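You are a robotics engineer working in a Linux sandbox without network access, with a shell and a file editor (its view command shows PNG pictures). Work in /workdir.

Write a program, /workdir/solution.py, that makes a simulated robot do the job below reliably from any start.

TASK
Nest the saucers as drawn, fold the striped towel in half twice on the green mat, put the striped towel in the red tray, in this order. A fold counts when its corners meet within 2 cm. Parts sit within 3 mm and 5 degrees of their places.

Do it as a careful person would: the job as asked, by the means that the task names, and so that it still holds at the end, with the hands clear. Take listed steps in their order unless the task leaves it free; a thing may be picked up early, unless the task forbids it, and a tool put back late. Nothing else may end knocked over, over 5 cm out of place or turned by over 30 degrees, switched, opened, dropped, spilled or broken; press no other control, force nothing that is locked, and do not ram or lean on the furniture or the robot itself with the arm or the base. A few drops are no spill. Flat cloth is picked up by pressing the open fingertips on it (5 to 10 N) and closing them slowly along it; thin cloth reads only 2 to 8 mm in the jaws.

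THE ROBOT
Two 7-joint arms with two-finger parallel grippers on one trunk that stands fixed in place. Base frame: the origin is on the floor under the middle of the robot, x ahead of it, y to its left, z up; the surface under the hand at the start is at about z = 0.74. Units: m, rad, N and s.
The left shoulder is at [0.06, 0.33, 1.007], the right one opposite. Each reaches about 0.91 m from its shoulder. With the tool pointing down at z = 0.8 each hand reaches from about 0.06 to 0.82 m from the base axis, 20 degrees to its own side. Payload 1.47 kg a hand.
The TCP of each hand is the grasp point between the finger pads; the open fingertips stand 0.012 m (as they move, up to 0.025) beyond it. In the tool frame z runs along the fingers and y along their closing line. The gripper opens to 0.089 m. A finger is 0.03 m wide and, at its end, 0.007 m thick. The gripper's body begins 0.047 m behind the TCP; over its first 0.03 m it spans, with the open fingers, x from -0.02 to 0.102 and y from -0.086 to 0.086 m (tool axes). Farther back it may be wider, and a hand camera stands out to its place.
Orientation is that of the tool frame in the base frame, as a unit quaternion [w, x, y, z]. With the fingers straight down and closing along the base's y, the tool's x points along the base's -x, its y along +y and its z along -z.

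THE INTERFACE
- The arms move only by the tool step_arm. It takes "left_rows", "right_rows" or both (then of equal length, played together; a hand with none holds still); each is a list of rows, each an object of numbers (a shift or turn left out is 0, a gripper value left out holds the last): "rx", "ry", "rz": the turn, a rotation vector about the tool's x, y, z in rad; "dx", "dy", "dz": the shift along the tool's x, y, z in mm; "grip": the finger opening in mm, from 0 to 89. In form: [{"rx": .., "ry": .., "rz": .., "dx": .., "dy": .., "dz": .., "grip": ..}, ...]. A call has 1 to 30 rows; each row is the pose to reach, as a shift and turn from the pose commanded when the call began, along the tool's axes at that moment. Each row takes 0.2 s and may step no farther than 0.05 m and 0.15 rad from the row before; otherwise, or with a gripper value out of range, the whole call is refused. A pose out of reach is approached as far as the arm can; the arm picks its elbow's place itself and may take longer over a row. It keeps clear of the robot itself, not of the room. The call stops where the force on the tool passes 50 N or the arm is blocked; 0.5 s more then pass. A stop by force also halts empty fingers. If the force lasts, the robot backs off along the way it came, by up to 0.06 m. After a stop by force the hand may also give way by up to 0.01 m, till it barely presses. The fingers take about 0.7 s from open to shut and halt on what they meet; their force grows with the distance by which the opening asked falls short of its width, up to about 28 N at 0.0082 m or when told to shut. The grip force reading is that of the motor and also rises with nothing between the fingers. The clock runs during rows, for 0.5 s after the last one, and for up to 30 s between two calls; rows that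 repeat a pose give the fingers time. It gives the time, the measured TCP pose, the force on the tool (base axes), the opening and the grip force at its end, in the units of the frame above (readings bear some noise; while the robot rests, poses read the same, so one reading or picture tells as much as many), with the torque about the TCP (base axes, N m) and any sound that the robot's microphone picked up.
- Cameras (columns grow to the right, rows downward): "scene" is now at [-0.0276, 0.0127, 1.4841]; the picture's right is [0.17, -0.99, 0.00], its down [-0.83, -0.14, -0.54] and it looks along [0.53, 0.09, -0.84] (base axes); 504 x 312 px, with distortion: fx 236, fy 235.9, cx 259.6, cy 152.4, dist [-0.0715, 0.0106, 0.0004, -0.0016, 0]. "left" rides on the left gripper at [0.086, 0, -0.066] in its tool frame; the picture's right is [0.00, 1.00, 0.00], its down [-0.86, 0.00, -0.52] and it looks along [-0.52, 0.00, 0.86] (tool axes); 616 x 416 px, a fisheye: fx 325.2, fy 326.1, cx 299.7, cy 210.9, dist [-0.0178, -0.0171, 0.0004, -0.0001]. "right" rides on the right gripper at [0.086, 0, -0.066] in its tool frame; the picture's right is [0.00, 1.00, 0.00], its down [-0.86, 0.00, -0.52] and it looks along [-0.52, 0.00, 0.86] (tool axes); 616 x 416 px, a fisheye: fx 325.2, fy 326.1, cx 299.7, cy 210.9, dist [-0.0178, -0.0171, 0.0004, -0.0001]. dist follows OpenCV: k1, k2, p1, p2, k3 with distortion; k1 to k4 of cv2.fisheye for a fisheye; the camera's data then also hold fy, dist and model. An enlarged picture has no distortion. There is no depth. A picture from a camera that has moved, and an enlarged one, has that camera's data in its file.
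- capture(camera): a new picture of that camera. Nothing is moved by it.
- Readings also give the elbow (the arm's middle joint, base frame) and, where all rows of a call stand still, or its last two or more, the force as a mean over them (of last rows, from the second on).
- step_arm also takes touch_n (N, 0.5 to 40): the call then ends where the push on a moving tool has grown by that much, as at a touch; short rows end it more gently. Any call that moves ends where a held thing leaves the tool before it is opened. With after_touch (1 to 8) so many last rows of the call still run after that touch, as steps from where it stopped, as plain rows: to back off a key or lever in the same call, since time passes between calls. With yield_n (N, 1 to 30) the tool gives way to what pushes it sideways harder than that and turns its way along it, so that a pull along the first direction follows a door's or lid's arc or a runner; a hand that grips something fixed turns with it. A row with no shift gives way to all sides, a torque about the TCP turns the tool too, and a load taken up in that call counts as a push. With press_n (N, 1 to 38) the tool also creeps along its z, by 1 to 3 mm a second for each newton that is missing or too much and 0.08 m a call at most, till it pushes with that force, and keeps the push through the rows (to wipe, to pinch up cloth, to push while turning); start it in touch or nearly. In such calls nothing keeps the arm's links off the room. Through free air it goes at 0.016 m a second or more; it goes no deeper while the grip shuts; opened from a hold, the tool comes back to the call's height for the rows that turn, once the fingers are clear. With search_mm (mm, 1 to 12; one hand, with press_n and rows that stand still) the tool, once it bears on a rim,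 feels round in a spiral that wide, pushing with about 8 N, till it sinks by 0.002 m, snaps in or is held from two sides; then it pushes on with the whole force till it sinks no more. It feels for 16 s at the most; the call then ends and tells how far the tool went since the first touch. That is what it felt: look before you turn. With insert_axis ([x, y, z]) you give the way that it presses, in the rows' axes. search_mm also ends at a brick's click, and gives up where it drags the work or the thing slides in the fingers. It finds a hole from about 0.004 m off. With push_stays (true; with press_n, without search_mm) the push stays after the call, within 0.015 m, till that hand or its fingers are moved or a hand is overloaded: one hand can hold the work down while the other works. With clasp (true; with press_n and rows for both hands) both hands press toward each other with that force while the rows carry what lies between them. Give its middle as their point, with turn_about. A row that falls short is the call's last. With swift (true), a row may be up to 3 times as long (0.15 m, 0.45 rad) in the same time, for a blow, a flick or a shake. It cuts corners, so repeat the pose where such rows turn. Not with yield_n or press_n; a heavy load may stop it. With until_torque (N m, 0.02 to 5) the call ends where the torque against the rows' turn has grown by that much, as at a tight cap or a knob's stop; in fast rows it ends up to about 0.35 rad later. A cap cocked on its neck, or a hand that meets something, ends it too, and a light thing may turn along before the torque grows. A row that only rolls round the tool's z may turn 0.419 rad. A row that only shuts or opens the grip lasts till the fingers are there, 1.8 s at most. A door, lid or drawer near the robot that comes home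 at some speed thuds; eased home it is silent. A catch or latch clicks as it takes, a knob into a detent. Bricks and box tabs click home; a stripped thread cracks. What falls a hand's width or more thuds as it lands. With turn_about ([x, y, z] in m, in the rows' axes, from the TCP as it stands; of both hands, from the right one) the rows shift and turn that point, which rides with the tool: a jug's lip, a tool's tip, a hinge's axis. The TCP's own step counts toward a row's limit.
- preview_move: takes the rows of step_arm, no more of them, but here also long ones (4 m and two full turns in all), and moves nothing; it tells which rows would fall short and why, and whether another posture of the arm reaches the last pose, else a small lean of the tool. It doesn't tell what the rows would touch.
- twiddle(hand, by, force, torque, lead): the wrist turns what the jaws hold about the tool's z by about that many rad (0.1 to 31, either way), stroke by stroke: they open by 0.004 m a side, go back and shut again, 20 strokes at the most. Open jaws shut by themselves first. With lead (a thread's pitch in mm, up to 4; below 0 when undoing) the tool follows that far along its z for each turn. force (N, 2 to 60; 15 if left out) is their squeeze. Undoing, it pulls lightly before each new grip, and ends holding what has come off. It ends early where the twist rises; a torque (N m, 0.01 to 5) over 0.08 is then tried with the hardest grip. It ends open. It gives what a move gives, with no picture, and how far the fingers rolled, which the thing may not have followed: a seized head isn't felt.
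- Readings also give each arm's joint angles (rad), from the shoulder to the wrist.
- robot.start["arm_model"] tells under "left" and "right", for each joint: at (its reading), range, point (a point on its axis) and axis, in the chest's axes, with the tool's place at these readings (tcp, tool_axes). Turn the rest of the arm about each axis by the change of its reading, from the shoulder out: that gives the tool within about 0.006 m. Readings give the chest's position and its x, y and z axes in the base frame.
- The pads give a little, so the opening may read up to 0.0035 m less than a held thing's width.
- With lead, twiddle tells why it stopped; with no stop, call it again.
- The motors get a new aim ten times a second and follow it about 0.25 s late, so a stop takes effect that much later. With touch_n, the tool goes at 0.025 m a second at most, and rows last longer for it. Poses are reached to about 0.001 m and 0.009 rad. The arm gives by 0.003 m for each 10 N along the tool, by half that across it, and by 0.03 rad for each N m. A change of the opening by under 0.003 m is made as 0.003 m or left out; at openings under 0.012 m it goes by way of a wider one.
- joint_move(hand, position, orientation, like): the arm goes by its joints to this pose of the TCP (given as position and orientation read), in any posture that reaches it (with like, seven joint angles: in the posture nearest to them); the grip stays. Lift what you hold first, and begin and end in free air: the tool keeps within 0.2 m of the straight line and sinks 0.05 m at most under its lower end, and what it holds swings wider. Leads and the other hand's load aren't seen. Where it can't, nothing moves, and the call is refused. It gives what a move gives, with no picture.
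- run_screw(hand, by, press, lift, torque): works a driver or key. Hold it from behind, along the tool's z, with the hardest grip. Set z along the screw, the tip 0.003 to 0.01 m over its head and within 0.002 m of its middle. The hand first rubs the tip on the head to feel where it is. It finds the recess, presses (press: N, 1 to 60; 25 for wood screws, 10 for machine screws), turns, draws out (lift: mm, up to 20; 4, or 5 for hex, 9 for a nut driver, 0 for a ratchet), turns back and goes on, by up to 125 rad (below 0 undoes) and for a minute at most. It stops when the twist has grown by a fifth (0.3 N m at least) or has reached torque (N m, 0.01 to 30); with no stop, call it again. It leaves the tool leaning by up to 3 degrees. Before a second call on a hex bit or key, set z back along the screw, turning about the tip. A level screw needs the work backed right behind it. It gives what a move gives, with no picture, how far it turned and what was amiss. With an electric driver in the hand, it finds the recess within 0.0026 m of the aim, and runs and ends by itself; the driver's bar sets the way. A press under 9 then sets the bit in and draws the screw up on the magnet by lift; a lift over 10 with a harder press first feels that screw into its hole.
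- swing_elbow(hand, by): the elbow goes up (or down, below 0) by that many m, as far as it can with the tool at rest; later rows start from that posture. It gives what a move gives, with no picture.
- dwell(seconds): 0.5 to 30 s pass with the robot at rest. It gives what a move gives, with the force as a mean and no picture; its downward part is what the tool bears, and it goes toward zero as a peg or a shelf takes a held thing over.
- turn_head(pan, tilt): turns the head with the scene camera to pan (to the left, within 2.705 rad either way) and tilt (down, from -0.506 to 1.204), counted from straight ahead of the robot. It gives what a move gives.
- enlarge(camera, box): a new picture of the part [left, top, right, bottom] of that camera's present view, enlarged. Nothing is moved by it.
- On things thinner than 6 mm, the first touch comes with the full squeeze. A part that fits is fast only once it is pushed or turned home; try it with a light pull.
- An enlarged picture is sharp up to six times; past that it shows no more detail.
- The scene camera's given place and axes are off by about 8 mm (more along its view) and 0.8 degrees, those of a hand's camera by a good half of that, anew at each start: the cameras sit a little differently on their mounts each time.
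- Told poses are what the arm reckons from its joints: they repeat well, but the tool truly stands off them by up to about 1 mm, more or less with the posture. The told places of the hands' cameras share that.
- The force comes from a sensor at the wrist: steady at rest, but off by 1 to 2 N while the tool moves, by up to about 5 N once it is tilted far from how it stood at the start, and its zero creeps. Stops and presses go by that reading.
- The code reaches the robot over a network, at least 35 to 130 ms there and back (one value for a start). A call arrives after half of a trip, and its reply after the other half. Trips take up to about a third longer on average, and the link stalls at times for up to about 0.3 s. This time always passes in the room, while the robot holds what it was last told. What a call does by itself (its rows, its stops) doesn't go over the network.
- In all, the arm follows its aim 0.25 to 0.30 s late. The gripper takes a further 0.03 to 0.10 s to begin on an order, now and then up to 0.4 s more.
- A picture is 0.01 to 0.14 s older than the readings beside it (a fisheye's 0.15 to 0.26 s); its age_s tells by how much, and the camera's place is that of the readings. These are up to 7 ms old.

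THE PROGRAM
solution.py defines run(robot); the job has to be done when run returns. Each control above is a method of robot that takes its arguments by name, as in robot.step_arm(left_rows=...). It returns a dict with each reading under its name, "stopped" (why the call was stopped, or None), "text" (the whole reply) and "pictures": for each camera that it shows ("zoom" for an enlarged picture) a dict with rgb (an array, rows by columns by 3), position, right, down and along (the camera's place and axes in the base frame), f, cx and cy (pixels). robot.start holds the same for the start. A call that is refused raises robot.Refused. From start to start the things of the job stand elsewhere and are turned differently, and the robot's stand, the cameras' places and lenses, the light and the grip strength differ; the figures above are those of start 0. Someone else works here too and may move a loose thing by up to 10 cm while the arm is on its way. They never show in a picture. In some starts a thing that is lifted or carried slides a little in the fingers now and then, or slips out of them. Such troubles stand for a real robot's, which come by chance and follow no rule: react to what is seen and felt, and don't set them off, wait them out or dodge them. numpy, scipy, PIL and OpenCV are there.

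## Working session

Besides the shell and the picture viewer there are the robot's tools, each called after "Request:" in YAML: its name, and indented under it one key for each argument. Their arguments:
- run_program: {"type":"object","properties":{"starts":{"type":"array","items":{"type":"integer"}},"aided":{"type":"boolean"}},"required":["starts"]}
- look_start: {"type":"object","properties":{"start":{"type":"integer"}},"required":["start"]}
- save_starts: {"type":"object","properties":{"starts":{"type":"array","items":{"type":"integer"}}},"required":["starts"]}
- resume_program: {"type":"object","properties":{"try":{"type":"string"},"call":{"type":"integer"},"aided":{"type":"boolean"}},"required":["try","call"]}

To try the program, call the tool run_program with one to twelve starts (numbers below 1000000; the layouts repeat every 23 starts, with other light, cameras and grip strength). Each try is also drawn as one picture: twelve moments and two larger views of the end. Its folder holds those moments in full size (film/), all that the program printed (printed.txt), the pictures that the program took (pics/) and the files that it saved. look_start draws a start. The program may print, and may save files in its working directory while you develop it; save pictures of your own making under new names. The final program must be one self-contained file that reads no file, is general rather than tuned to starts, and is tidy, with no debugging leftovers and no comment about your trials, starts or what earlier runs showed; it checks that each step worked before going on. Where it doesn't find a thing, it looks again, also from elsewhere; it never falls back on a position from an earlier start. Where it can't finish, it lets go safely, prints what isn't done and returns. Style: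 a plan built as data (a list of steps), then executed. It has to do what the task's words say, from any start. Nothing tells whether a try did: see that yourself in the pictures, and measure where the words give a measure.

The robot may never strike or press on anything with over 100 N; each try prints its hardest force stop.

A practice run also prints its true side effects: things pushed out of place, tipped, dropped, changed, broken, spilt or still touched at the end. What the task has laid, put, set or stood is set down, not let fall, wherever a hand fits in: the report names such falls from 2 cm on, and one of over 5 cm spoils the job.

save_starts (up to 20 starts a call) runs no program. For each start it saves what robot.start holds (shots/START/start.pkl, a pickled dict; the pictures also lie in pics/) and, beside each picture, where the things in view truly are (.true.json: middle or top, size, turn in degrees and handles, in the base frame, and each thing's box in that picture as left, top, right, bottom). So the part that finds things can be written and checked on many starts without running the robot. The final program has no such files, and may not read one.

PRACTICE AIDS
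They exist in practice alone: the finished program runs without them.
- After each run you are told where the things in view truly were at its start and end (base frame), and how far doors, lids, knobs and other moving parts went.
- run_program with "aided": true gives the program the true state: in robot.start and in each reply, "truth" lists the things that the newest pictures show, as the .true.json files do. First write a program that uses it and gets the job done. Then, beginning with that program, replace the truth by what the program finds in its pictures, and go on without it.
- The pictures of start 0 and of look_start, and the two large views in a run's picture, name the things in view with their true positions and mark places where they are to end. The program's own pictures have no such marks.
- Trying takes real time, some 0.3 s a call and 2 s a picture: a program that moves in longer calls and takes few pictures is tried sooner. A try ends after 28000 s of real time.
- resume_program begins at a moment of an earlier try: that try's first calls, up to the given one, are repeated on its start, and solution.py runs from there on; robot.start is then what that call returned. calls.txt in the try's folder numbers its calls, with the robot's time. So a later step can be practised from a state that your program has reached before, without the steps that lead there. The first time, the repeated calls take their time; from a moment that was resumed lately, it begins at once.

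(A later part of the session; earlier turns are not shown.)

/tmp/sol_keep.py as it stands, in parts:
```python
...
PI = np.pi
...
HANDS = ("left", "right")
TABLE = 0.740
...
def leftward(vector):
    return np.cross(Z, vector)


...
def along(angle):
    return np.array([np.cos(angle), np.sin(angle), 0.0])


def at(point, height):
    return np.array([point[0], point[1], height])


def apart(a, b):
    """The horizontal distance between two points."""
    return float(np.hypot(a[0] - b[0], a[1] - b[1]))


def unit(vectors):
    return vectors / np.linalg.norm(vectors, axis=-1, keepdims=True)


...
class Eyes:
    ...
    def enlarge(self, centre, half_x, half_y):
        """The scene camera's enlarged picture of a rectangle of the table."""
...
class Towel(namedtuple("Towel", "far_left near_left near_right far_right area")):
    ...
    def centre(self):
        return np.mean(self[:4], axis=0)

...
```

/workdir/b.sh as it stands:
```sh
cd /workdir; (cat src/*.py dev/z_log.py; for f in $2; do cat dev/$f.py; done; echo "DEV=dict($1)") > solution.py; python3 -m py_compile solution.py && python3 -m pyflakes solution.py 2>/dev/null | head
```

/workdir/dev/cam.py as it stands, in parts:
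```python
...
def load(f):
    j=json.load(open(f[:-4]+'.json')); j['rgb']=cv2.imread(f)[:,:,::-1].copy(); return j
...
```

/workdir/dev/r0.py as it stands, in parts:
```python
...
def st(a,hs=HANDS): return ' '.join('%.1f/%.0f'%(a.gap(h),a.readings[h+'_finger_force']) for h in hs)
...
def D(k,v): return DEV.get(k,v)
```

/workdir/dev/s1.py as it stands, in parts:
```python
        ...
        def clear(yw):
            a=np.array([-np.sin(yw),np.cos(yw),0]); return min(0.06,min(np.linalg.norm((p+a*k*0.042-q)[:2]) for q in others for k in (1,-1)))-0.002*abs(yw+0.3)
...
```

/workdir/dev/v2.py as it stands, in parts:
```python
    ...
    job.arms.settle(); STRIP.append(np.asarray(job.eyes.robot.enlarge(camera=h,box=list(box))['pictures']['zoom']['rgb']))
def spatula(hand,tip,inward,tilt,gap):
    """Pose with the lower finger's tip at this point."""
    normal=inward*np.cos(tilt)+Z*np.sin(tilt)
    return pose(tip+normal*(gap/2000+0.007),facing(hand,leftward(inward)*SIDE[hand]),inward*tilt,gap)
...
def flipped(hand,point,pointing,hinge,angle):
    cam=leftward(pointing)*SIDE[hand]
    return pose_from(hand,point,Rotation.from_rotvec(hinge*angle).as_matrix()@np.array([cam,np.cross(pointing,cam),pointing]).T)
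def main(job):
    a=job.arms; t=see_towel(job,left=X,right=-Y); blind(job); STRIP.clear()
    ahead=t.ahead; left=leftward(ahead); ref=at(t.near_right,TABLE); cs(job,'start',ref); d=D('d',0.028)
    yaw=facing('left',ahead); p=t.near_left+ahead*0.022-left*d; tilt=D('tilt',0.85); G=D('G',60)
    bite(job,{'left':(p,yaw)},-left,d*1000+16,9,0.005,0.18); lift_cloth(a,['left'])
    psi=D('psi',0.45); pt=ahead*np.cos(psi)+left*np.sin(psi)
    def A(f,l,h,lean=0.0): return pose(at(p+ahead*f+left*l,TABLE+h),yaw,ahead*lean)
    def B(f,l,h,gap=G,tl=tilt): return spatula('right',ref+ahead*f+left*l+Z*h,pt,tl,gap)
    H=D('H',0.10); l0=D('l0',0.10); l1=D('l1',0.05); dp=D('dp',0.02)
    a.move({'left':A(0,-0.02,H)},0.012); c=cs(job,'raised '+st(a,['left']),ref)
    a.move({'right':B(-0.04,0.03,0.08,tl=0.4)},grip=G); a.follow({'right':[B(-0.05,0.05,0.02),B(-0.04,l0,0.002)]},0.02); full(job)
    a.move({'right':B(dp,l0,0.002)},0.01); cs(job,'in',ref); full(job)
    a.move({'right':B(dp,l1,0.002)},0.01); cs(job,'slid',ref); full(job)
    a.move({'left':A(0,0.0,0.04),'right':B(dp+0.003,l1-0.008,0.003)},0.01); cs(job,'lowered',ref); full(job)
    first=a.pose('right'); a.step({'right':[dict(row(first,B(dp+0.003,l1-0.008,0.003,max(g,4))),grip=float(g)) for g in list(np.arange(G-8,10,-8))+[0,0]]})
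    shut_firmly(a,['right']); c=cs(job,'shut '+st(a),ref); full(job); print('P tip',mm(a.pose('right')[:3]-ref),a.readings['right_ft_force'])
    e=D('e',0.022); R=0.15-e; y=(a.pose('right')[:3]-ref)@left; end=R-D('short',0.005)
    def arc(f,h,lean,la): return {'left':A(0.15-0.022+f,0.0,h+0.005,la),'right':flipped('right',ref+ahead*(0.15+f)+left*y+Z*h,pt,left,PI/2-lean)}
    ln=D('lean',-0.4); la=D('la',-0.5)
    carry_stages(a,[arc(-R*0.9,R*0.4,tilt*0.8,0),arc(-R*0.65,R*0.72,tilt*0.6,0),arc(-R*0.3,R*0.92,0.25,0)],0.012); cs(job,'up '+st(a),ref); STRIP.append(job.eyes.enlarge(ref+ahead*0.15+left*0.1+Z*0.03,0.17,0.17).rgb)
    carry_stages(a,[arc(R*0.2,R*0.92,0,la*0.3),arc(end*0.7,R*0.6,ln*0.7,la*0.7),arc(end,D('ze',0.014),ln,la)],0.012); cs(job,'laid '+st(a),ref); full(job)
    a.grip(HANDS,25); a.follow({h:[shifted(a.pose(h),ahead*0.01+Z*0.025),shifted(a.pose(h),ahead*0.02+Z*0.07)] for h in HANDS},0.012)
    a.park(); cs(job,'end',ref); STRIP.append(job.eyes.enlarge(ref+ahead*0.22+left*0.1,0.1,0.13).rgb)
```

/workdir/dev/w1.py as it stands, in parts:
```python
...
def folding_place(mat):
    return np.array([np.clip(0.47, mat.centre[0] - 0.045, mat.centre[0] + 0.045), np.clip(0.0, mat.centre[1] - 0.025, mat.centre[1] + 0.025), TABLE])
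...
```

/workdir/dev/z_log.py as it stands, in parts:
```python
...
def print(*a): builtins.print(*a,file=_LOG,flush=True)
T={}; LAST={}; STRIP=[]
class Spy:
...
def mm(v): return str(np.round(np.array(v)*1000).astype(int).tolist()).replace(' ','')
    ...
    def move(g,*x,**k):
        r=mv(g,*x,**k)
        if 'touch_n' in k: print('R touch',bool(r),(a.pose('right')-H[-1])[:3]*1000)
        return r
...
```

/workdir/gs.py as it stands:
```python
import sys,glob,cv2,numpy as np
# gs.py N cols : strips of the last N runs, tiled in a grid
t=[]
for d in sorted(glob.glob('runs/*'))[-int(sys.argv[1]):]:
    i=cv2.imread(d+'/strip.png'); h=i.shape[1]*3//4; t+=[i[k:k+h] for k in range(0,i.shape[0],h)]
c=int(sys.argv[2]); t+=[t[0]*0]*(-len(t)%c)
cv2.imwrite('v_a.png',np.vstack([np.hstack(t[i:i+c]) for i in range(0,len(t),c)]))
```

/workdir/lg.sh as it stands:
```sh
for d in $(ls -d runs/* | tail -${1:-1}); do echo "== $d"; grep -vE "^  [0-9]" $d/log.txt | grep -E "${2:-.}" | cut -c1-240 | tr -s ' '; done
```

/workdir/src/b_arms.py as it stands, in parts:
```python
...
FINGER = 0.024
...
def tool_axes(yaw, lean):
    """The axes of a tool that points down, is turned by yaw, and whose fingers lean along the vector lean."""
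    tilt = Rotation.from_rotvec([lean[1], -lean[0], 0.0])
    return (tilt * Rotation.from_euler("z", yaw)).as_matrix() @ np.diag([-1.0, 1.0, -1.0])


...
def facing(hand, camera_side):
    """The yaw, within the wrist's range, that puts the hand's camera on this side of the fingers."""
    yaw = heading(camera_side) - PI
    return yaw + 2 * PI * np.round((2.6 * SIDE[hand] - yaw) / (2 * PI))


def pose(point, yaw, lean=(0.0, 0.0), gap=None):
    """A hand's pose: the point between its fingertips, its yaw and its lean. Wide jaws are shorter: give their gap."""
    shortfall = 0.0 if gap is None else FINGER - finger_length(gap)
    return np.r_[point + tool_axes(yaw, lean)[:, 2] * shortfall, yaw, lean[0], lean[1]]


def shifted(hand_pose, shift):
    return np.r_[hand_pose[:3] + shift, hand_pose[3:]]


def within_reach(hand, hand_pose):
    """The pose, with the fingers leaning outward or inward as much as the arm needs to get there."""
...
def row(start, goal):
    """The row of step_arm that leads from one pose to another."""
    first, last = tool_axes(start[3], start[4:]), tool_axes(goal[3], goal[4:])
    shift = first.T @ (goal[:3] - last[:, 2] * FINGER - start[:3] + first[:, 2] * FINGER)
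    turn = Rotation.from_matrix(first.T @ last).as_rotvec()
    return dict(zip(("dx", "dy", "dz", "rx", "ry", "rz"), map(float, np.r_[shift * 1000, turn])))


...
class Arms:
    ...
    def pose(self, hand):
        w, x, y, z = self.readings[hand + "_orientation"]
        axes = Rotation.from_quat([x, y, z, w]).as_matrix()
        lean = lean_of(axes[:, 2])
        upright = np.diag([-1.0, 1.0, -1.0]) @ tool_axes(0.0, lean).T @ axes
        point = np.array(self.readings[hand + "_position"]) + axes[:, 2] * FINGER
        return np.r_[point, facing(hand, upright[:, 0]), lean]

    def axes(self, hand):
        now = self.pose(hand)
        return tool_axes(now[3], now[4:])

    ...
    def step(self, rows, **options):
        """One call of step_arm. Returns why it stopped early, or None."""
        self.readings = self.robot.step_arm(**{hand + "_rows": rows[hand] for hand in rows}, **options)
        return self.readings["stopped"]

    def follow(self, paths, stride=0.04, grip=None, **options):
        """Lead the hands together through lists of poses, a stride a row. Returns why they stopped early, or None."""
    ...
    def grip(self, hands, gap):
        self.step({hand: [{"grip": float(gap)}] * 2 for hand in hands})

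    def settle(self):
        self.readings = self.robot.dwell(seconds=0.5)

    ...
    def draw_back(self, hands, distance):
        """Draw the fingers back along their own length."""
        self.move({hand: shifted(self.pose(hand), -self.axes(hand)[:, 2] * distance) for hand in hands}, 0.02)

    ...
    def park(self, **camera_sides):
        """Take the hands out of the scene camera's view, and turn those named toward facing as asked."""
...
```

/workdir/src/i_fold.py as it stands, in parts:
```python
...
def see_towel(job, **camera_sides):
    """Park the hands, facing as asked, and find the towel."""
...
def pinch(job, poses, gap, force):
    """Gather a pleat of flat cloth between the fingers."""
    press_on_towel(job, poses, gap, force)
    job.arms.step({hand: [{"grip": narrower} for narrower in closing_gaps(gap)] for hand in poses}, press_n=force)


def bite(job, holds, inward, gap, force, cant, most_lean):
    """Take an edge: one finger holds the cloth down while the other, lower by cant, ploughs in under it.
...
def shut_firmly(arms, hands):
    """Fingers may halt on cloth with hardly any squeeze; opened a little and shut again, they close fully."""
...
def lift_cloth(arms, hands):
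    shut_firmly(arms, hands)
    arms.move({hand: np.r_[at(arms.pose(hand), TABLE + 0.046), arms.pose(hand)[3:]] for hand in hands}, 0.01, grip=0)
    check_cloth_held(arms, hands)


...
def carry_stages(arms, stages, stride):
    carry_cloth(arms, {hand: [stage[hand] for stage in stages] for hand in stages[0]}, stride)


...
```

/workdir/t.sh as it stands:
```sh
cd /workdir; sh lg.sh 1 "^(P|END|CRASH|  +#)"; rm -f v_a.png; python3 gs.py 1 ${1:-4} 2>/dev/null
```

Request:
resume_program:
  try: "135_start2"
  call: 77
  aided: true

```text
start 2: the program ran to its end; ended at 192 s after 37 calls; force stops 0; side effects: brush towel is still touched; picture: runs/156_start2/film.png
truly, at the start (base frame, m): blue mixing saucer middle [0.295, -0.347, 0.755], turned -71.0 degrees; green mixing saucer middle [0.503, -0.18, 0.755], turned 83.0 degrees; yellow mixing saucer middle [0.405, -0.156, 0.755], turned 110.0 degrees; orange mixing saucer middle [0.593, -0.335, 0.755], turned 157.0 degrees; red mixing saucer middle [0.43, -0.354, 0.755], turned -104.0 degrees; saucer lid middle [0.279, -0.161, 0.759], turned 6.0 degrees; striped towel middle [0.371, 0.467, 0.732], its own corners [[0.49, 0.613, 0.635], [0.198, 0.625, 0.682], [0.258, 0.246, 0.742], [0.553, 0.295, 0.744]], 86% lying open; green mat top [0.475, 0.1, 0.74], turned -90.0 degrees; linen tray top [0.675, 0.475, 0.744], turned -90.0 degrees; saucer board middle [0.475, -0.255, 0.743], turned -90.0 degrees; saucer stand middle [0.605, -0.207, 0.753], turned -90.0 degrees; red tray middle [0.675, 0.475, 0.752], turned -90.0 degrees
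truly, at the end (base frame, m): blue mixing saucer middle [0.295, -0.347, 0.755], turned -71.0 degrees; green mixing saucer middle [0.503, -0.18, 0.755], turned 83.0 degrees; yellow mixing saucer middle [0.405, -0.156, 0.755], turned 110.0 degrees; red mixing saucer middle [0.43, -0.354, 0.755], turned -104.0 degrees; saucer lid middle [0.279, -0.161, 0.759], turned 6.0 degrees; striped towel middle [0.477, 0.091, 0.776], its own corners [[0.619, 0.006, 0.741], [0.391, -0.018, 0.855], [0.39, -0.02, 0.867], [0.612, 0.005, 0.746]], 38% lying open; green mat top [0.475, 0.1, 0.74], turned -90.0 degrees; linen tray top [0.675, 0.475, 0.744], turned -90.0 degrees; saucer board middle [0.475, -0.255, 0.743], turned -90.0 degrees; saucer stand middle [0.605, -0.207, 0.753], turned -90.0 degrees; red tray middle [0.675, 0.475, 0.752], turned -90.0 degrees
```

```bash
cd /workdir; sh t.sh
```

```text
== runs/156_start2
P start Bn [6,7,1] T-B [-5,-4,3] | Bf [301,6,1] T-B [-3,1,5] 
P raised 2.5/21 Bn [-2,14,1] T-B [-5,-4,2] | Bf [298,24,1] T-B [-7,-1,5] 
P in Bn [-2,24,1] T-B [-4,-6,2] | Bf [298,24,1] T-B [-7,-1,5] 
P slid Bn [3,8,9] T-B [-1,-7,14] | Bf [298,24,1] T-B [-7,-1,5] 
P lowered Bn [14,-3,23] T-B [-6,1,12] | Bf [298,24,1] T-B [-6,-1,5] 
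P shut 2.5/21 2.5/22 Bn [16,1,33] T-B [-8,1,9] | Bf [298,24,1] T-B [-6,-1,5] 
P tip [28,45,11] [0.4, 0.0, 1.8]
 # 37 right hand out of reach, approached as far as the arm can: row 11 (row 11: the arm can't take that pose from this posture; short by 0.009 m and 0.035 rad)
CRASH ['File "solution.py", line 1066, in carry_stages', 'File "solution.py", line 1059, in carry_cloth', 'File "solution.py", line 186, in follow'] <run_path>.Trouble: the left hand does not get to [0.4 0.2 0.9]
```

View /workdir/v_a.png

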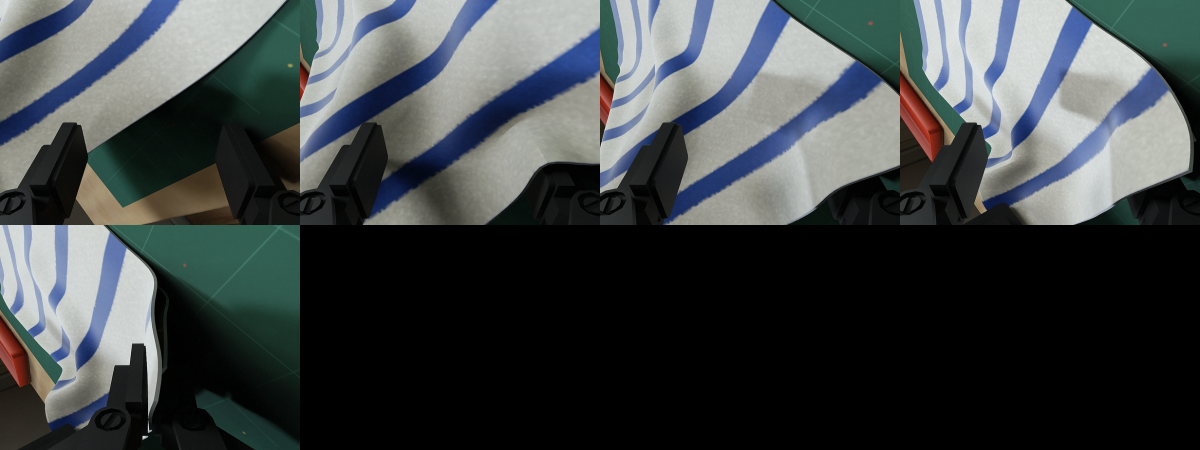

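```bash
cd /workdir; grep -E "^  [0-9].* right " runs/156*/log.txt | cut -c1-140 | tail -12; python3 - <<'E'
import pickle,glob
s=pickle.load(open(sorted(glob.glob('shots/*/start.pkl'))[0],'rb'))
for h in ('left','right'):
    m=s['arm_model'][h]; print(h,m if h=='right' else [j['range'] for j in m['joints']] if 'joints' in m else m.keys())
E
ls dev/*.py | xargs grep -l arm_model; tail -3 runs/156*/calls.txt | cut -c1-300
```

```text
  3 t151.7 right [0.3999, -0.4997, 1.0049] F [0.1, -0.3, -0.3] op 0.0251 0.1 j [0.215, 1.045] 
  16 t171.6 right [0.3045, 0.0235, 0.8534] F [-0.3, -0.1, 0.0] op 0.0601 0.0 j [1.48, 1.676] 
  17 t173.8 right [0.2896, 0.0871, 0.7836] F [-0.4, -0.1, 0.1] op 0.0601 0.1 j [2.356, 2.059] 
  20 t176.7 right [0.3491, 0.0869, 0.7835] F [-0.6, -0.2, -0.1] op 0.0601 0.0 j [2.4, 2.066] 
  24 t179.6 right [0.3489, 0.0373, 0.7838] F [-0.5, -0.3, 0.0] op 0.0601 0.0 j [2.433, 2.101] 
  28 t182.8 right [0.3531, 0.0287, 0.7846] F [-0.3, -0.3, 0.7] op 0.0601 0.0 j [2.433, 2.108] 
  32 t186.3 right [0.3343, 0.02, 0.7666] F [0.4, 0.4, 1.6] op 0.0025 21.5 j [2.487, 2.168] 
  37 t191.7 right [0.3912, 0.0184, 0.8582] F [0.0, -0.3, -0.2] op 0.0025 22.1 j [2.768, 2.857] 
left dict_keys(['at', 'range', 'point', 'axis', 'slides', 'tcp', 'tool_axes'])
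right {'at': [0.87738, -0.28868, -0.21101, 2.05896, -0.06161, 1.36572, -2.45411], 'range': [[-3.05433, 3.05433], [-2.02458, 2.05949], [-3.05433, 3.05433], [-0.05236, 3.15905], [-3.05433, 3.05433], [-1.65806, 3.10669], [-3.05433, 3.05433]], 'point': [[0.06, -0.33, 0.0], [0.06, -0.33, 0.0], [0.0067, -0.3942, 0.2809], [0.0466, -0.3633, 0.2955], [0.3209, -0.1442, 0.3015], [0.3209, -0.1442, 0.3015], [0.3797, -0.0961, 0.2045]], 'axis': [[0.0, 0.0, 1.0], [-0.7691, 0.6392, 0.0], [-0.182, -0.219, 0.9586], [-0.6237, 0.7794, 0.0596], [0.7567, 0.6212, -0.2036], [-0.6346, 0.7728, -0.0007], [0.0005, -0.0005, -1.0]], 'slides': [False, False, False, False, False, False, False], 'tcp': [0.3798, -0.0961, 0.0547], 'tool_axes': [[-1.0, 0.0, -0.0005], [0.0, 1.0, -0.0005], [0.0005, -0.0005, -1.0]]}
112 188.6 s dwell
113 188.6 s enlarge
114 191.7 s step_arm
```

```bash
cd /workdir; cat > kin.py <<'E'
import pickle,glob,numpy as np
from scipy.spatial.transform import Rotation as Ro
exec(''.join(open(f).read() for f in ('src/a_head.py','src/b_arms.py')))
np.set_printoptions(precision=2,suppress=True,linewidth=200)
M=pickle.load(open(sorted(glob.glob('shots/*/start.pkl'))[0],'rb'))['arm_model']; C=np.array([0,0,1.0068])
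def fk(h,q):
    m=M[h]; R=np.eye(3); t=np.zeros(3); P=[];A=[]
    for i in range(7):
        p=np.array(m['point'][i]); a=np.array(m['axis'][i]); P.append(R@p+t+C); A.append(R@a)
        r=Ro.from_rotvec(a*(q[i]-m['at'][i])).as_matrix(); t=R@(p-r@p)+t; R=R@r
    return R@np.array(m['tcp'])+t+C, R@np.array(m['tool_axes']).T, np.array(P),np.array(A)
def track(h,q,ps,n=25):
    q=np.array(q,float); ax=tool_axes(ps[3],ps[4:]); p=ps[:3]-ax[:,2]*FINGER
    for _ in range(n):
        x,R,P,A=fk(h,q); e=np.r_[p-x,Ro.from_matrix(ax@R.T).as_rotvec()*0.3]
        if np.linalg.norm(e)<1e-4: break
        J=np.vstack([np.cross(A,x-P).T,A.T*0.3]); d=J.T@np.linalg.solve(J@J.T+1e-5*np.eye(6),e); q+=d*min(1,0.2/np.abs(d).max())
    return q
if __name__=='__main__':
    x,R,P,A=fk('right',[-0.318,-1.11,2.0,2.644,0.974,0.236,2.454]); print(x,R[:,2],R[:,0],'elbow',P[3],'wrist',P[4])
    x,R,P,A=fk('right',[-0.46,-0.3,0,2.2,0,1.2,1.1]); print(x,R[:,2],R[:,0],'elbow',P[3],'wrist',P[4])
E
python3 kin.py
```

```text
[0.28 0.   0.78] [ 0.72  0.01 -0.7 ] [ 0.01 -1.   -0.  ] elbow [-0.18 -0.2   1.12] wrist [ 0.07 -0.06  0.91]
[ 0.42 -0.51  1.02] [ 0.04 -0.02 -1.  ] [ 0.01 -1.    0.02] elbow [ 0.03 -0.31  1.3 ] wrist [ 0.34 -0.47  1.26]
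```

```bash
cd /workdir; cat > k1.py <<'E'
from kin import *
src=open('dev/v2.py').read(); exec(src[src.index('def spatula'):src.index('def main')])
h='right'
def go(q,a,b,tag=None):
    for s in np.linspace(a,b,25)[1:]: q=track(h,q,s)
    x,R,P,A=fk(h,q)
    if tag: print(tag,q,'elbow',P[3],'wrist',P[4])
    return q
def path(ref,psi,tilt=0.85):
    pt=along(psi); B=lambda f,l,z,tl=tilt:spatula(h,ref+X*f+Y*l+Z*z,pt,tl,60)
    arc=lambda f,z,lean:flipped(h,ref+X*(0.15+f)+Y*0.045+Z*z,pt,Y,PI/2-lean)
    return [B(-0.04,0.03,0.08,0.4),B(-0.04,0.1,0.002),B(0.02,0.1,0.002),B(0.023,0.042,0.003),arc(-0.115,0.05,tilt*0.8),arc(-0.04,0.118,0.25),arc(0.025,0.118,0),arc(0.12,0.014,-0.3)]
if __name__=='__main__':
    p=pose(np.array([0.4,-0.5,0.98]),-1.5*PI); q=track(h,[-0.6,-0.3,0.215,2.2,0,1.2,1.04],p); print(q)
    for g in path(np.array([0.323,-0.017,TABLE]),0.45): q=go(q,p,g,'.'); p=g
E
python3 k1.py
```

```text
[-0.64 -0.33  0.16  2.26  0.05  1.21  1.06]
. [-0.32 -0.45  1.46  2.62  0.6   0.31  1.77] elbow [-0.04 -0.24  1.27] wrist [ 0.16 -0.06  1.05]
. [-0.82 -0.77  2.31  2.58  0.74 -0.39  2.12] elbow [-0.07 -0.14  1.19] wrist [ 0.1  -0.05  0.9 ]
. [-1.1  -0.74  2.37  2.53  0.54 -0.48  2.12] elbow [-0.01 -0.11  1.2 ] wrist [ 0.16 -0.05  0.9 ]
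. [-1.19 -0.65  2.4   2.7   0.44 -0.64  2.14] elbow [ 0.01 -0.12  1.22] wrist [ 0.17 -0.11  0.9 ]
. [-1.44 -0.4   2.5   2.81  0.2  -0.71  2.39] elbow [ 0.07 -0.17  1.26] wrist [ 0.18 -0.14  0.93]
. [-3.91 -0.47  4.54  2.42 -0.83  0.26  2.79] elbow [ 0.2  -0.39  1.26] wrist [ 0.35 -0.15  1.06]
. [-3.76 -0.81  4.46  2.05 -0.65  0.67  2.54] elbow [ 0.27 -0.42  1.2 ] wrist [ 0.46 -0.15  1.07]
. [-3.39 -1.25  4.22  1.34 -0.53  1.06  2.3 ] elbow [ 0.35 -0.36  1.08] wrist [ 0.6  -0.14  0.98]
```

```bash
cd /workdir; cat > k2.py <<'E'
from k1 import *
rng=np.random.default_rng(0); lim=np.array(M[h]['range'])
def run(q,P):
    Q=[q]
    for a,b in zip(P[:-1],P[1:]):
        for s in np.linspace(a,b,9)[1:]: Q.append(track(h,Q[-1],s,8))
    return np.array(Q)
P=path(np.array([0.33,-0.06,TABLE]),0.45); P=[pose(np.array([0.36,-0.15,0.90]),facing(h,along(0.45-PI/2)),(0,0))]+P
res=[]
for k in range(70):
    q=track(h,rng.uniform(lim[:,0],lim[:,1])*0.7,P[0],80); q=(q+PI)%(2*PI)-PI
    if np.linalg.norm(fk(h,q)[0]-P[0][:3]-Z*FINGER)>1e-3 or (q<lim[:,0]).any() or (q>lim[:,1]).any(): continue
    Q=run(q,P); mg=np.minimum(Q-lim[:,0],lim[:,1]-Q)[:,[0,1,2,4,5,6]].min(); E=np.array([fk(h,x)[2][3] for x in Q])
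    if mg>0.2 and E[:,2].min()>0.95: res.append((E[:,1].max(),mg,q,Q[32],Q[-1],E[32],E[-1],np.abs(np.diff(Q,axis=0)).max()))
for r in sorted(res,key=lambda r:r[0]): print('%.2f mg %.2f'%r[:2],*r[2:7],'%.2f'%r[7])
E
timeout 550 python3 k2.py | head -16
```

```text
-0.15 mg 0.25 [-0.58  0.96  1.75  2.1   2.19 -1.41 -0.5 ] [ 0.33  0.75  0.83  2.67  0.78 -1.25  1.16] [-2.32 -1.03  2.37  1.34  1.19  1.42  1.44] [ 0.26 -0.22  1.2 ] [ 0.27 -0.16  1.13] 0.25
-0.07 mg 0.43 [-0.76 -0.91  1.1   2.46  0.81  1.32  0.98] [-0.4  -1.6   1.94  2.63  2.38  0.65  0.94] [-2.14 -1.28  1.92  1.32  1.57  1.7   1.39] [-0.19 -0.17  0.98] [ 0.26 -0.12  1.07] 0.12
-0.06 mg 0.39 [-0.79 -0.95  1.11  2.45  0.85  1.35  0.95] [-0.38 -1.64  1.95  2.64  2.37  0.69  0.98] [-2.13 -1.31  1.88  1.32  1.61  1.73  1.39] [-0.19 -0.18  0.97] [ 0.26 -0.11  1.07] 0.12
```

```bash
cd /workdir; cat > k2.py <<'E'
from k1 import *
lim=np.array(M[h]['range'])
def run(q,P):
    Q=[q]
    for a,b in zip(P[:-1],P[1:]):
        for s in np.linspace(a,b,9)[1:]: Q.append(track(h,Q[-1],s,8))
    return np.array(Q)
def swivel(q,ps,ang):
    n=int(abs(ang)/0.05)
    for _ in range(n):
        x,R,P,A=fk(h,q); J=np.vstack([np.cross(A,x-P).T,A.T]); v=np.linalg.svd(J)[2][-1]
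        d=(fk(h,q+v*1e-3)[2][3]-P[3])/1e-3; u=unit(P[4]-P[0]); r=P[3]-P[0]; r-=u*(r@u); w=d@np.cross(u,r)/(r@r)
        q=track(h,q+v*np.clip(np.sign(ang)*0.05/w,-0.3,0.3),ps)
    return q
if __name__=='__main__':
  for ref in ((0.33,-0.06),):
    P=path(np.array([*ref,TABLE]),0.45); P=[pose(np.array([0.40,-0.2,0.90]),facing(h,along(0.45-PI/2)),(0,0))]+P
    for q0 in ([0.3,0.1,0,2.1,0,0.9,1.4],[0.3-PI,-0.1,0,2.1,0,0.9,1.4],[-1.2,0.6,1.4,2.1,0,0.9,1.4]):
      q1=track(h,q0,P[0],100)
      for ang in (-0.5,0,0.5,1.0):
        q=swivel(q1,P[0],ang); Q=run(q,P); E=np.array([fk(h,x)[2][3] for x in Q]); print(ang,q,E[0],Q[32],E[32],Q[-1],E[-1],np.abs(Q).max(0)[[0,2,4,6]])
E
timeout 550 python3 k2.py | tr -s ' '
```

```text
-0.5 [-0.72 -0.57 0.99 2.45 0.54 1.09 1.04] [-0.01 -0.21 1.27] [-0.52 -1.33 1.93 2.58 2.46 0.47 0.64] [-0.17 -0.14 1.06] [-2.22 -1.14 2.15 1.33 1.37 1.55 1.41] [ 0.26 -0.13 1.1 ] [2.22 2.15 2.47 1.41]
0 [ 0.33 -0.3 0.03 2.48 0.01 0.97 1.48] [ 0.02 -0.34 1.3 ] [-0.91 -1.07 1.88 2.8 -0.37 -0.78 3. ] [-0.06 -0.09 1.13] [-2.68 -1.5 2.1 0.42 -1.58 -1.63 4.85] [ 0.34 -0.24 1. ] [2.68 2.25 1.9 4.86]
0.5 [ 1.43 -0.56 -0.97 2.45 -0.52 1.09 1.91] [ 0.08 -0.46 1.27] [ 1.31 0.17 -0.41 2.58 -2.46 0.47 4.45] [ 0.11 -0.24 1.29] [ 0.35 0.86 -0.01 1.39 -5.68 1.1 7.93] [ 0.3 -0.24 1.16] [1.47 0.97 5.68 7.93]
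1.0 [ 1.77 -0.98 -1.16 2.4 -0.89 1.38 2.22] [ 0.15 -0.55 1.19] [ 2.81 -0.38 -1.96 2.65 -2.36 0.75 4.05] [ 0.2 -0.33 1.27] [ 3.57 -1.51 -3.99 0.35 -1.78 -1.61 4.88] [ 0.34 -0.24 0.99] [3.69 3.99 2.52 4.94]
-0.5 [-3.42 -1.98 -0.85 2.13 1.56 3.9 -0.33] [ 0.34 -0.37 0.92] [-3.31 -1.85 -1.73 2.51 0.42 4.38 0.12] [ 0.34 -0.33 0.92] [-2.95 -1.66 -1.03 0.42 1.58 4.66 -0.91] [ 0.34 -0.23 1.01] [3.48 1.73 1.58 0.91]
0 [-2.93 -2.23 -0.3 2.01 0.78 3.48 -0.87] [ 0.31 -0.26 0.87] [-3.21 -2.68 -1.24 2.48 -0.17 4.28 -0.87] [ 0.21 -0.29 0.75] [-2.93 -1.65 -0.93 0.38 1.46 4.64 -0.93] [ 0.34 -0.23 1.01] [3.21 1.24 1.46 0.94]
0.5 [-2.48 -2.2 0.49 2.08 -1.16 3.57 -2.79] [ 0.28 -0.19 0.87] [-1.33 -2.89 0.86 2.54 -0.54 4.46 -1.51] [ 0.07 -0.22 0.73] [-2.7 -1.54 1.79 0.33 -1.28 4.61 -1.39] [ 0.35 -0.25 1.01] [2.7 1.79 1.28 2.79]
1.0 [-2.07 -1.9 0.92 2.13 -1.62 4. -2.98] [ 0.23 -0.1 0.94] [-0.94 -2.63 1.32 2.58 -0.66 4.61 -1.77] [ 0.01 -0.18 0.76] [-2.69 -1.53 1.93 0.37 -1.42 4.62 -1.4 ] [ 0.35 -0.25 1. ] [2.69 1.93 1.62 2.98]
-0.5 [-3.15 0.32 3.5 2.48 0.14 0.97 1.37] [ 0.01 -0.31 1.3 ] [-4.19 0.81 5.24 2.82 -0. -0.73 2.55] [-0.02 -0.11 1.19] [-5.83 1.5 5.27 0.4 -1.61 -1.63 4.86] [ 0.34 -0.24 1. ] [5.83 5.58 2.09 4.88]
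0 [-1.9 0.45 2.32 2.47 -0.38 1.03 1.8 ] [ 0.07 -0.43 1.29] [-2.08 -0.16 2.97 2.59 -2.44 0.5 4.4 ] [ 0.11 -0.25 1.29] [-3. -0.87 3.43 1.4 -5.93 1.03 8.06] [ 0.31 -0.28 1.16] [3.03 3.74 5.93 8.06]
0.5 [-1.44 0.86 2. 2.42 -0.8 1.29 2.14] [ 0.13 -0.53 1.22] [-1.33 -0.26 2.26 2.56 -2.54 0.39 4.63] [ 0.07 -0.21 1.28] [-2.57 -0.89 2.81 1.36 -5.43 1.21 7.82] [ 0.29 -0.21 1.15] [2.57 2.93 5.52 7.82]
1.0 [-1.21 1.29 1.99 2.37 -1.07 1.64 2.36] [ 0.2 -0.57 1.11] [-0.63 0.92 1.38 2.72 -2.41 1.12 3.65] [ 0.28 -0.43 1.18] [-0.42 1.45 1.35 1.36 -0.87 1.23 2.41] [ 0.35 -0.4 1.03] [1.21 1.99 2.42 3.76]
```

```bash
cd /workdir; cat > k3.py <<'E'
from k2 import *
def path2(cx,cy,rho,psi,tilt=0.85):
    ah=along(rho); le=leftward(ah); ref=np.array([cx,cy,TABLE])-ah*0.15-le*0.105; pt=along(rho+psi)
    B=lambda f,l,z,tl=tilt:spatula(h,ref+ah*f+le*l+Z*z,pt,tl,60)
    arc=lambda f,z,lean:flipped(h,ref+ah*(0.15+f)+le*0.045+Z*z,pt,le,PI/2-lean)
    return [B(-0.04,0.03,0.12,0.0),B(-0.04,0.1,0.002),B(0.02,0.1,0.002),B(0.023,0.042,0.003),arc(-0.115,0.05,tilt*0.8),arc(-0.04,0.118,0.25),arc(0.025,0.118,0),within_reach(h,arc(0.11,0.014,-0.15))]
if __name__=='__main__':
  for rho,psi in ((0,0),(0,-0.25),(0.6,0.45),(0.8,0.3)):
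    for c in ((0.47,-0.03),(0.47,0.04),(0.53,-0.03)) if rho==0 else ((0.445,-0.03),(0.445,0.05),(0.55,0.0)):
      P=path2(*c,rho,psi); q=np.array([-0.46,-0.3,0,2.2,0,1.2,1.1]); p=pose(np.array([0.4,-0.5,0.98]),-1.5*PI); q=run(track(h,q,p),[p,(p+P[0])/2,P[0]])[-1]
      best=max([swivel(q,P[0],a) for a in np.arange(-0.8,0.81,0.2)],key=lambda q:fk(h,q)[2][3][2])
      for a in (0,0.5):
        Q=run(swivel(best,P[0],a),P); E=np.array([fk(h,x)[2][3] for x in Q]); print(rho,psi,c,a,'j6 %.2f j4 %.2f'%(Q[:,5].min(),Q[:,3].max()),np.abs(Q).max(0)[[0,2,4,6]],E[24],E[-1],'lean %.2f'%(P[-1][4:]@along(rho)[:2]))
E
timeout 570 python3 k3.py | tr -s ' '
```

```text
0 0 (0.47, -0.03) 0 j6 0.29 j4 2.82 [0.79 0.81 1.9 4.26] [ 0.11 -0.28 1.3 ] [ 0.27 -0.25 1.2 ] lean -0.15
0 0 (0.47, -0.03) 0.5 j6 0.49 j4 2.77 [1.94 1.36 1.89 4.3 ] [ 0.09 -0.27 1.3 ] [ 0.23 -0.14 1.17] lean -0.15
0 0 (0.47, 0.04) 0 j6 0.45 j4 2.59 [1.29 0.32 1.7 4.19] [ 0.11 -0.23 1.28] [ 0.26 -0.19 1.17] lean -0.15
0 0 (0.47, 0.04) 0.5 j6 0.18 j4 2.61 [2.36 1.39 1.47 4.2 ] [-0.03 -0.16 1.24] [ 0.23 -0.13 1.15] lean -0.15
0 0 (0.53, -0.03) 0 j6 0.30 j4 2.69 [0.47 0.71 2.04 4.21] [ 0.15 -0.28 1.29] [ 0.32 -0.28 1.14] lean -0.15
0 0 (0.53, -0.03) 0.5 j6 0.30 j4 2.66 [1.89 1.23 2.04 4.37] [ 0.09 -0.23 1.28] [ 0.28 -0.17 1.13] lean -0.15
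0 -0.25 (0.47, -0.03) 0 j6 0.52 j4 2.76 [0.65 0.84 1.58 4.26] [ 0.13 -0.27 1.29] [ 0.3 -0.26 1.17] lean -0.15
0 -0.25 (0.47, -0.03) 0.5 j6 0.71 j4 2.72 [1.79 0.97 1.51 4.23] [ 0.08 -0.25 1.29] [ 0.24 -0.15 1.16] lean -0.15
0 -0.25 (0.47, 0.04) 0 j6 0.64 j4 2.55 [1.18 0.18 1.4 4.16] [ 0.12 -0.22 1.28] [ 0.28 -0.19 1.14] lean -0.15
0 -0.25 (0.47, 0.04) 0.5 j6 0.37 j4 2.54 [2.35 1.25 0.86 3.85] [-0.03 -0.16 1.23] [ 0.25 -0.13 1.12] lean -0.15
0 -0.25 (0.53, -0.03) 0 j6 0.48 j4 2.64 [0.41 0.73 1.71 4.19] [ 0.16 -0.27 1.28] [ 0.33 -0.25 1.11] lean -0.15
0 -0.25 (0.53, -0.03) 0.5 j6 0.51 j4 2.61 [1.86 1.19 1.58 4.2 ] [ 0.08 -0.2 1.28] [ 0.29 -0.17 1.11] lean -0.15
0.6 0.45 (0.445, -0.03) 0 j6 -0.90 j4 3.21 [3.06 2.43 0.64 1.52] [ 0.19 -0.55 1.16] [ 0.33 -0.32 1.13] lean -0.14
0.6 0.45 (0.445, -0.03) 0.5 j6 -1.79 j4 3.08 [1.49 1.34 1.98 4.27] [ 0.24 -0.19 1.2 ] [ 0.34 -0.22 1. ] lean -0.14
0.6 0.45 (0.445, 0.05) 0 j6 -1.13 j4 3.05 [3.25 2.44 0.73 1.61] [ 0.27 -0.44 1.19] [ 0.34 -0.26 1.1 ] lean -0.14
0.6 0.45 (0.445, 0.05) 0.5 j6 -1.75 j4 3.02 [1.94 1.21 2.12 4.45] [ 0.21 -0.19 1.22] [ 0.33 -0.21 1. ] lean -0.14
0.6 0.45 (0.55, 0.0) 0 j6 0.23 j4 2.69 [1.05 0.67 2.25 1.15] [ 0.16 -0.25 1.27] [ 0.3 -0.17 1.09] lean 0.08
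0.6 0.45 (0.55, 0.0) 0.5 j6 -0.64 j4 2.88 [1.39 1.8 0.38 1.55] [ 0.25 -0.48 1.18] [ 0.34 -0.28 1.08] lean 0.08
0.8 0.3 (0.445, -0.03) 0 j6 -0.65 j4 3.16 [2.01 1.81 0.92 0.93] [ 0.18 -0.56 1.15] [ 0.25 -0.13 1.11] lean -0.15
0.8 0.3 (0.445, -0.03) 0.5 j6 -0.68 j4 3.12 [3.11 2.38 1.16 1.59] [ 0.2 -0.5 1.21] [ 0.34 -0.3 1.11] lean -0.15
0.8 0.3 (0.445, 0.05) 0 j6 -0.95 j4 3.03 [3.45 2.57 1.34 1.53] [ 0.27 -0.51 1.12] [ 0.32 -0.22 1.1 ] lean -0.10
0.8 0.3 (0.445, 0.05) 0.5 j6 -0.93 j4 3.04 [3.35 2.36 1.03 1.74] [ 0.25 -0.42 1.22] [ 0.33 -0.23 1.08] lean -0.10
0.8 0.3 (0.55, 0.0) 0 j6 0.33 j4 2.63 [0.49 0.46 2.06 1.28] [ 0.21 -0.33 1.27] [ 0.31 -0.2 1.11] lean 0.08
0.8 0.3 (0.55, 0.0) 0.5 j6 -0.53 j4 2.75 [1.26 1.54 0.94 1.59] [ 0.25 -0.49 1.17] [ 0.34 -0.26 1.08] lean 0.08
```

```bash
cd /workdir; cat > dev/v3.py <<'E'
def cs(job,tag,ref):
    job.eyes.robot.capture(camera='scene'); t=T['striped towel']; c=np.array(t['own_corners']); d=1000*np.linalg.norm(c[:,None]-c[None],axis=2).max()
    print('P',LAST['n'],tag,'Bn',mm(c[1]-ref),'T-B',mm(c[2]-c[1]),'| Bf',mm(c[0]-ref),'T-B',mm(c[3]-c[0]),'max %.0f'%d if d<100 else ''); return c
def full(job,h='right',box=(150,130,450,355)):
    if D('v',1): job.arms.settle(); STRIP.append(np.asarray(job.eyes.robot.enlarge(camera=h,box=list(box))['pictures']['zoom']['rgb']))
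def over(job,p,h=0.15):
    if D('v',1): STRIP.append(job.eyes.enlarge(p,h,h).rgb)
def spatula(hand,tip,inward,tilt,gap):
    normal=inward*np.cos(tilt)+Z*np.sin(tilt)
    return pose(tip+normal*(gap/2000+0.007),facing(hand,leftward(inward)),inward*tilt,gap)
def fold_across(job):
    arms = job.arms
    ends = {"left": -1, "right": 1}
    towel = see_towel(job, **{hand: X * end for hand, end in ends.items()})
    ahead = -leftward(towel.left)
    holds = {1: (towel.far_left + towel.far_right) / 2 - ahead * 0.022, -1: (towel.near_left + towel.near_right) / 2 + ahead * 0.022}
    pinch(job, {hand: pose(holds[end] + Z * 0.002, facing(hand, ahead * end)) for hand, end in ends.items()}, 44, 6)
    lift_cloth(arms, HANDS); g=st(arms)
    def line(y, height, lean):
        return {hand: pose(np.array([folding_place(job.mat)[0] + end * apart(*holds.values()) / 2, y, TABLE + height]),
                           facing(hand, X * end), (0.0, -lean)) for hand, end in ends.items()}
    touchdown = max(-0.14, job.mat.centre[1]-0.22)
    raised = {hand: np.r_[at(arms.pose(hand), TABLE + 0.15), arms.pose(hand)[3], 0.0, 0.0] for hand in HANDS}
    carry_stages(arms, [raised, line((towel.centre[1] + touchdown) / 2, 0.222, 0.0), line(touchdown, 0.222, 0.0)], 0.015)
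    carry_stages(arms, [line(touchdown + 0.01, 0.205, 0.0), line(touchdown + 0.21, 0.008, 0.3)], 0.012)
    arms.grip(HANDS, 25)
    arms.draw_back(HANDS, 0.07); cs(job,'fold1 '+g,np.array([0,0,TABLE]))
def fold_ahead(job):
    a=job.arms; t=see_towel(job,left=X,right=Y); STRIP.clear()
    ahead=t.ahead; left=leftward(ahead); ref=at(t.near_right,TABLE); cs(job,'start',ref); d=D('d',0.028)
    yaw=facing('left',ahead); p=t.near_left+ahead*0.022-left*d; tilt=D('tilt',0.85); G=D('G',60)
    bite(job,{'left':(p,yaw)},-left,d*1000+16,9,0.005,0.18); lift_cloth(a,['left'])
    def A(f,l,h,lean=0.0,roll=0.0): return pose(at(p+ahead*f+left*l,TABLE+h),yaw+roll,-left*lean)
    def B(f,l,h,gap=G,tl=tilt): return spatula('right',ref+ahead*f+left*l+Z*h,ahead,tl,gap)
    H=D('H',0.10); l0=D('l0',0.095); l1=D('l1',0.042); dp=D('dp',0.02); lam=D('lam',0.7)
    a.move({'left':A(0,-0.02,H,lam)},0.012); c=cs(job,'raised '+st(a,['left']),ref); over(job,ref+ahead*0.12+left*0.1)
    a.move({'right':B(-0.04,-0.02,0.12,tl=0.0)},grip=G); a.readings=a.robot.swing_elbow(hand='right',by=0.2)
    a.follow({'right':[B(-0.05,0.03,0.02),B(-0.035,l0,0.002)]},0.02); print('P j',a.readings['right_joint angles'])
    a.move({'right':B(dp,l0,0.002)},0.01); full(job)
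    a.move({'right':B(dp,l1+0.008,0.002)},0.01)
    a.move({'left':A(0,0.0,0.04,lam),'right':B(dp+0.003,l1,0.003)},0.01); cs(job,'lowered',ref); full(job)
    first=a.pose('right'); a.step({'right':[dict(row(first,B(dp+0.003,l1,0.003,max(g,4))),grip=float(g)) for g in list(np.arange(G-8,10,-8))+[0,0]]})
    shut_firmly(a,['right']); c=cs(job,'shut '+st(a),ref); tip=a.pose('right')[:3]; e=(tip-c[1:3].mean(0))@a.axes('right')[:,2]; print('P tip',mm(tip-ref),'depth %.0f'%(e*1000),a.readings['right_ft_force'])
    R=0.15-e; y=(tip-ref)@left; end=R-D('short',0.005); ro=D('roll',2.4)
    def arc(f,h,lean,roll,fa=0.0): return {'left':A(0.15-0.022+f+fa,0.0,h+0.005,lam,roll*ro),'right':pose(ref+ahead*(0.15+f)+left*y+Z*h,facing('right',left),ahead*lean)}
    ln=D('lean',-0.4)
    carry_stages(a,[arc(-R*0.9,R*0.4,tilt*0.8,0.2),arc(-R*0.65,R*0.72,tilt*0.6,0.35),arc(-R*0.3,R*0.92,0.25,0.5)],0.012); cs(job,'up '+st(a),ref); over(job,ref+ahead*0.15+left*0.1+Z*0.03)
    carry_stages(a,[arc(R*0.2,R*0.92,0,0.7),arc(end*0.7,R*0.6,ln*0.7,0.9),arc(end,D('ze',0.014),ln,1)],0.012); cs(job,'laid '+st(a),ref); over(job,ref+ahead*0.22+left*0.1); full(job); print('P j',a.readings['right_joint angles'],a.readings['left_joint angles'])
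    a.grip(HANDS,25); a.follow({'right':[shifted(a.pose('right'),ahead*0.012+Z*0.02),shifted(a.pose('right'),ahead*0.02+Z*0.07)],'left':[shifted(a.pose('left'),-a.axes('left')[:,2]*k) for k in (0.03,0.08)]},0.012)
    a.park(); cs(job,'end',ref); over(job,ref+ahead*0.22+left*0.1,0.11)
def main(job):
    try:
        for f in (fold_across,fold_ahead)[D('a',0):D('b',4)]: f(job)
    except Trouble as t: print('P',t)
E
sh b.sh "$(cat dev/m2.txt)" "r0 w1 v3"
```

```text
(no output)
```

Request:
resume_program:
  try: "116_start2"
  call: 55
  aided: true

```text
start 2: the program ran to its end; ended at 201 s after 66 calls; force stops 0; side effects: none; picture: runs/157_start2/film.png
truly, at the start (base frame, m): blue mixing saucer middle [0.295, -0.347, 0.755], turned -71.0 degrees; green mixing saucer middle [0.503, -0.18, 0.755], turned 83.0 degrees; yellow mixing saucer middle [0.405, -0.156, 0.755], turned 110.0 degrees; orange mixing saucer middle [0.593, -0.335, 0.755], turned 157.0 degrees; red mixing saucer middle [0.43, -0.354, 0.755], turned -104.0 degrees; saucer lid middle [0.279, -0.161, 0.759], turned 6.0 degrees; striped towel middle [0.371, 0.467, 0.732], its own corners [[0.49, 0.613, 0.635], [0.198, 0.625, 0.682], [0.258, 0.246, 0.742], [0.553, 0.295, 0.744]], 86% lying open; green mat top [0.475, 0.1, 0.74], turned -90.0 degrees; linen tray top [0.675, 0.475, 0.744], turned -90.0 degrees; saucer board middle [0.475, -0.255, 0.743], turned -90.0 degrees; saucer stand middle [0.605, -0.207, 0.753], turned -90.0 degrees; red tray middle [0.675, 0.475, 0.752], turned -90.0 degrees
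truly, at the end (base frame, m): blue mixing saucer middle [0.295, -0.347, 0.755], turned -71.0 degrees; green mixing saucer middle [0.503, -0.18, 0.755], turned 83.0 degrees; yellow mixing saucer middle [0.405, -0.156, 0.755], turned 110.0 degrees; orange mixing saucer middle [0.593, -0.335, 0.755], turned 157.0 degrees; red mixing saucer middle [0.43, -0.354, 0.755], turned -104.0 degrees; saucer lid middle [0.279, -0.161, 0.759], turned 6.0 degrees; striped towel middle [0.548, 0.004, 0.746], its own corners [[0.622, -0.08, 0.741], [0.617, -0.105, 0.743], [0.631, -0.106, 0.741], [0.615, -0.083, 0.742]], 29% lying open; green mat top [0.475, 0.1, 0.74], turned -90.0 degrees; linen tray top [0.675, 0.475, 0.744], turned -90.0 degrees; saucer board middle [0.475, -0.255, 0.743], turned -90.0 degrees; red tray middle [0.675, 0.475, 0.752], turned -90.0 degrees; saucer stand middle [0.605, -0.207, 0.753], turned -90.0 degrees
```

```bash
cd /workdir; sh t.sh
```

```text
== runs/157_start2
P 17 fold1 2.5 2.5 Bn [331,-101,1] T-B [-5,-4,3] | Bf [627,-98,1] T-B [-3,-1,5] 
P 25 start Bn [6,7,1] T-B [-5,-4,3] | Bf [302,10,1] T-B [-3,-1,5] 
P 35 raised 2.5 Bn [-3,9,1] T-B [-5,-6,2] | Bf [297,28,1] T-B [-7,-4,6] 
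P j [0.724, 0.178, 0.518, 2.62, -1.616, 0.862, 1.066]
P 45 lowered Bn [6,-4,15] T-B [-5,-1,12] | Bf [297,28,1] T-B [-7,-3,5] 
P 50 shut 2.5 2.5 Bn [4,-1,15] T-B [-4,-2,15] | Bf [297,28,1] T-B [-7,-3,5] 
P tip [27,44,11] depth 28 [0.1, -0.5, 0.6]
P 52 up 2.5 2.5 Bn [97,0,131] T-B [10,-2,15] | Bf [297,28,1] T-B [-7,-3,5] 
P 55 laid 2.5 2.5 Bn [269,3,39] T-B [20,1,2] | Bf [297,28,1] T-B [-7,-3,5] max 53
P j [0.37, 1.045, 0.072, 0.972, 0.087, 1.497, -1.199] [0.017, 0.6, 0.251, 1.93, 0.951, 0.682, 1.857]
P 65 end Bn [292,3,3] T-B [14,-1,-2] | Bf [297,28,1] T-B [-7,-3,1] max 28
```

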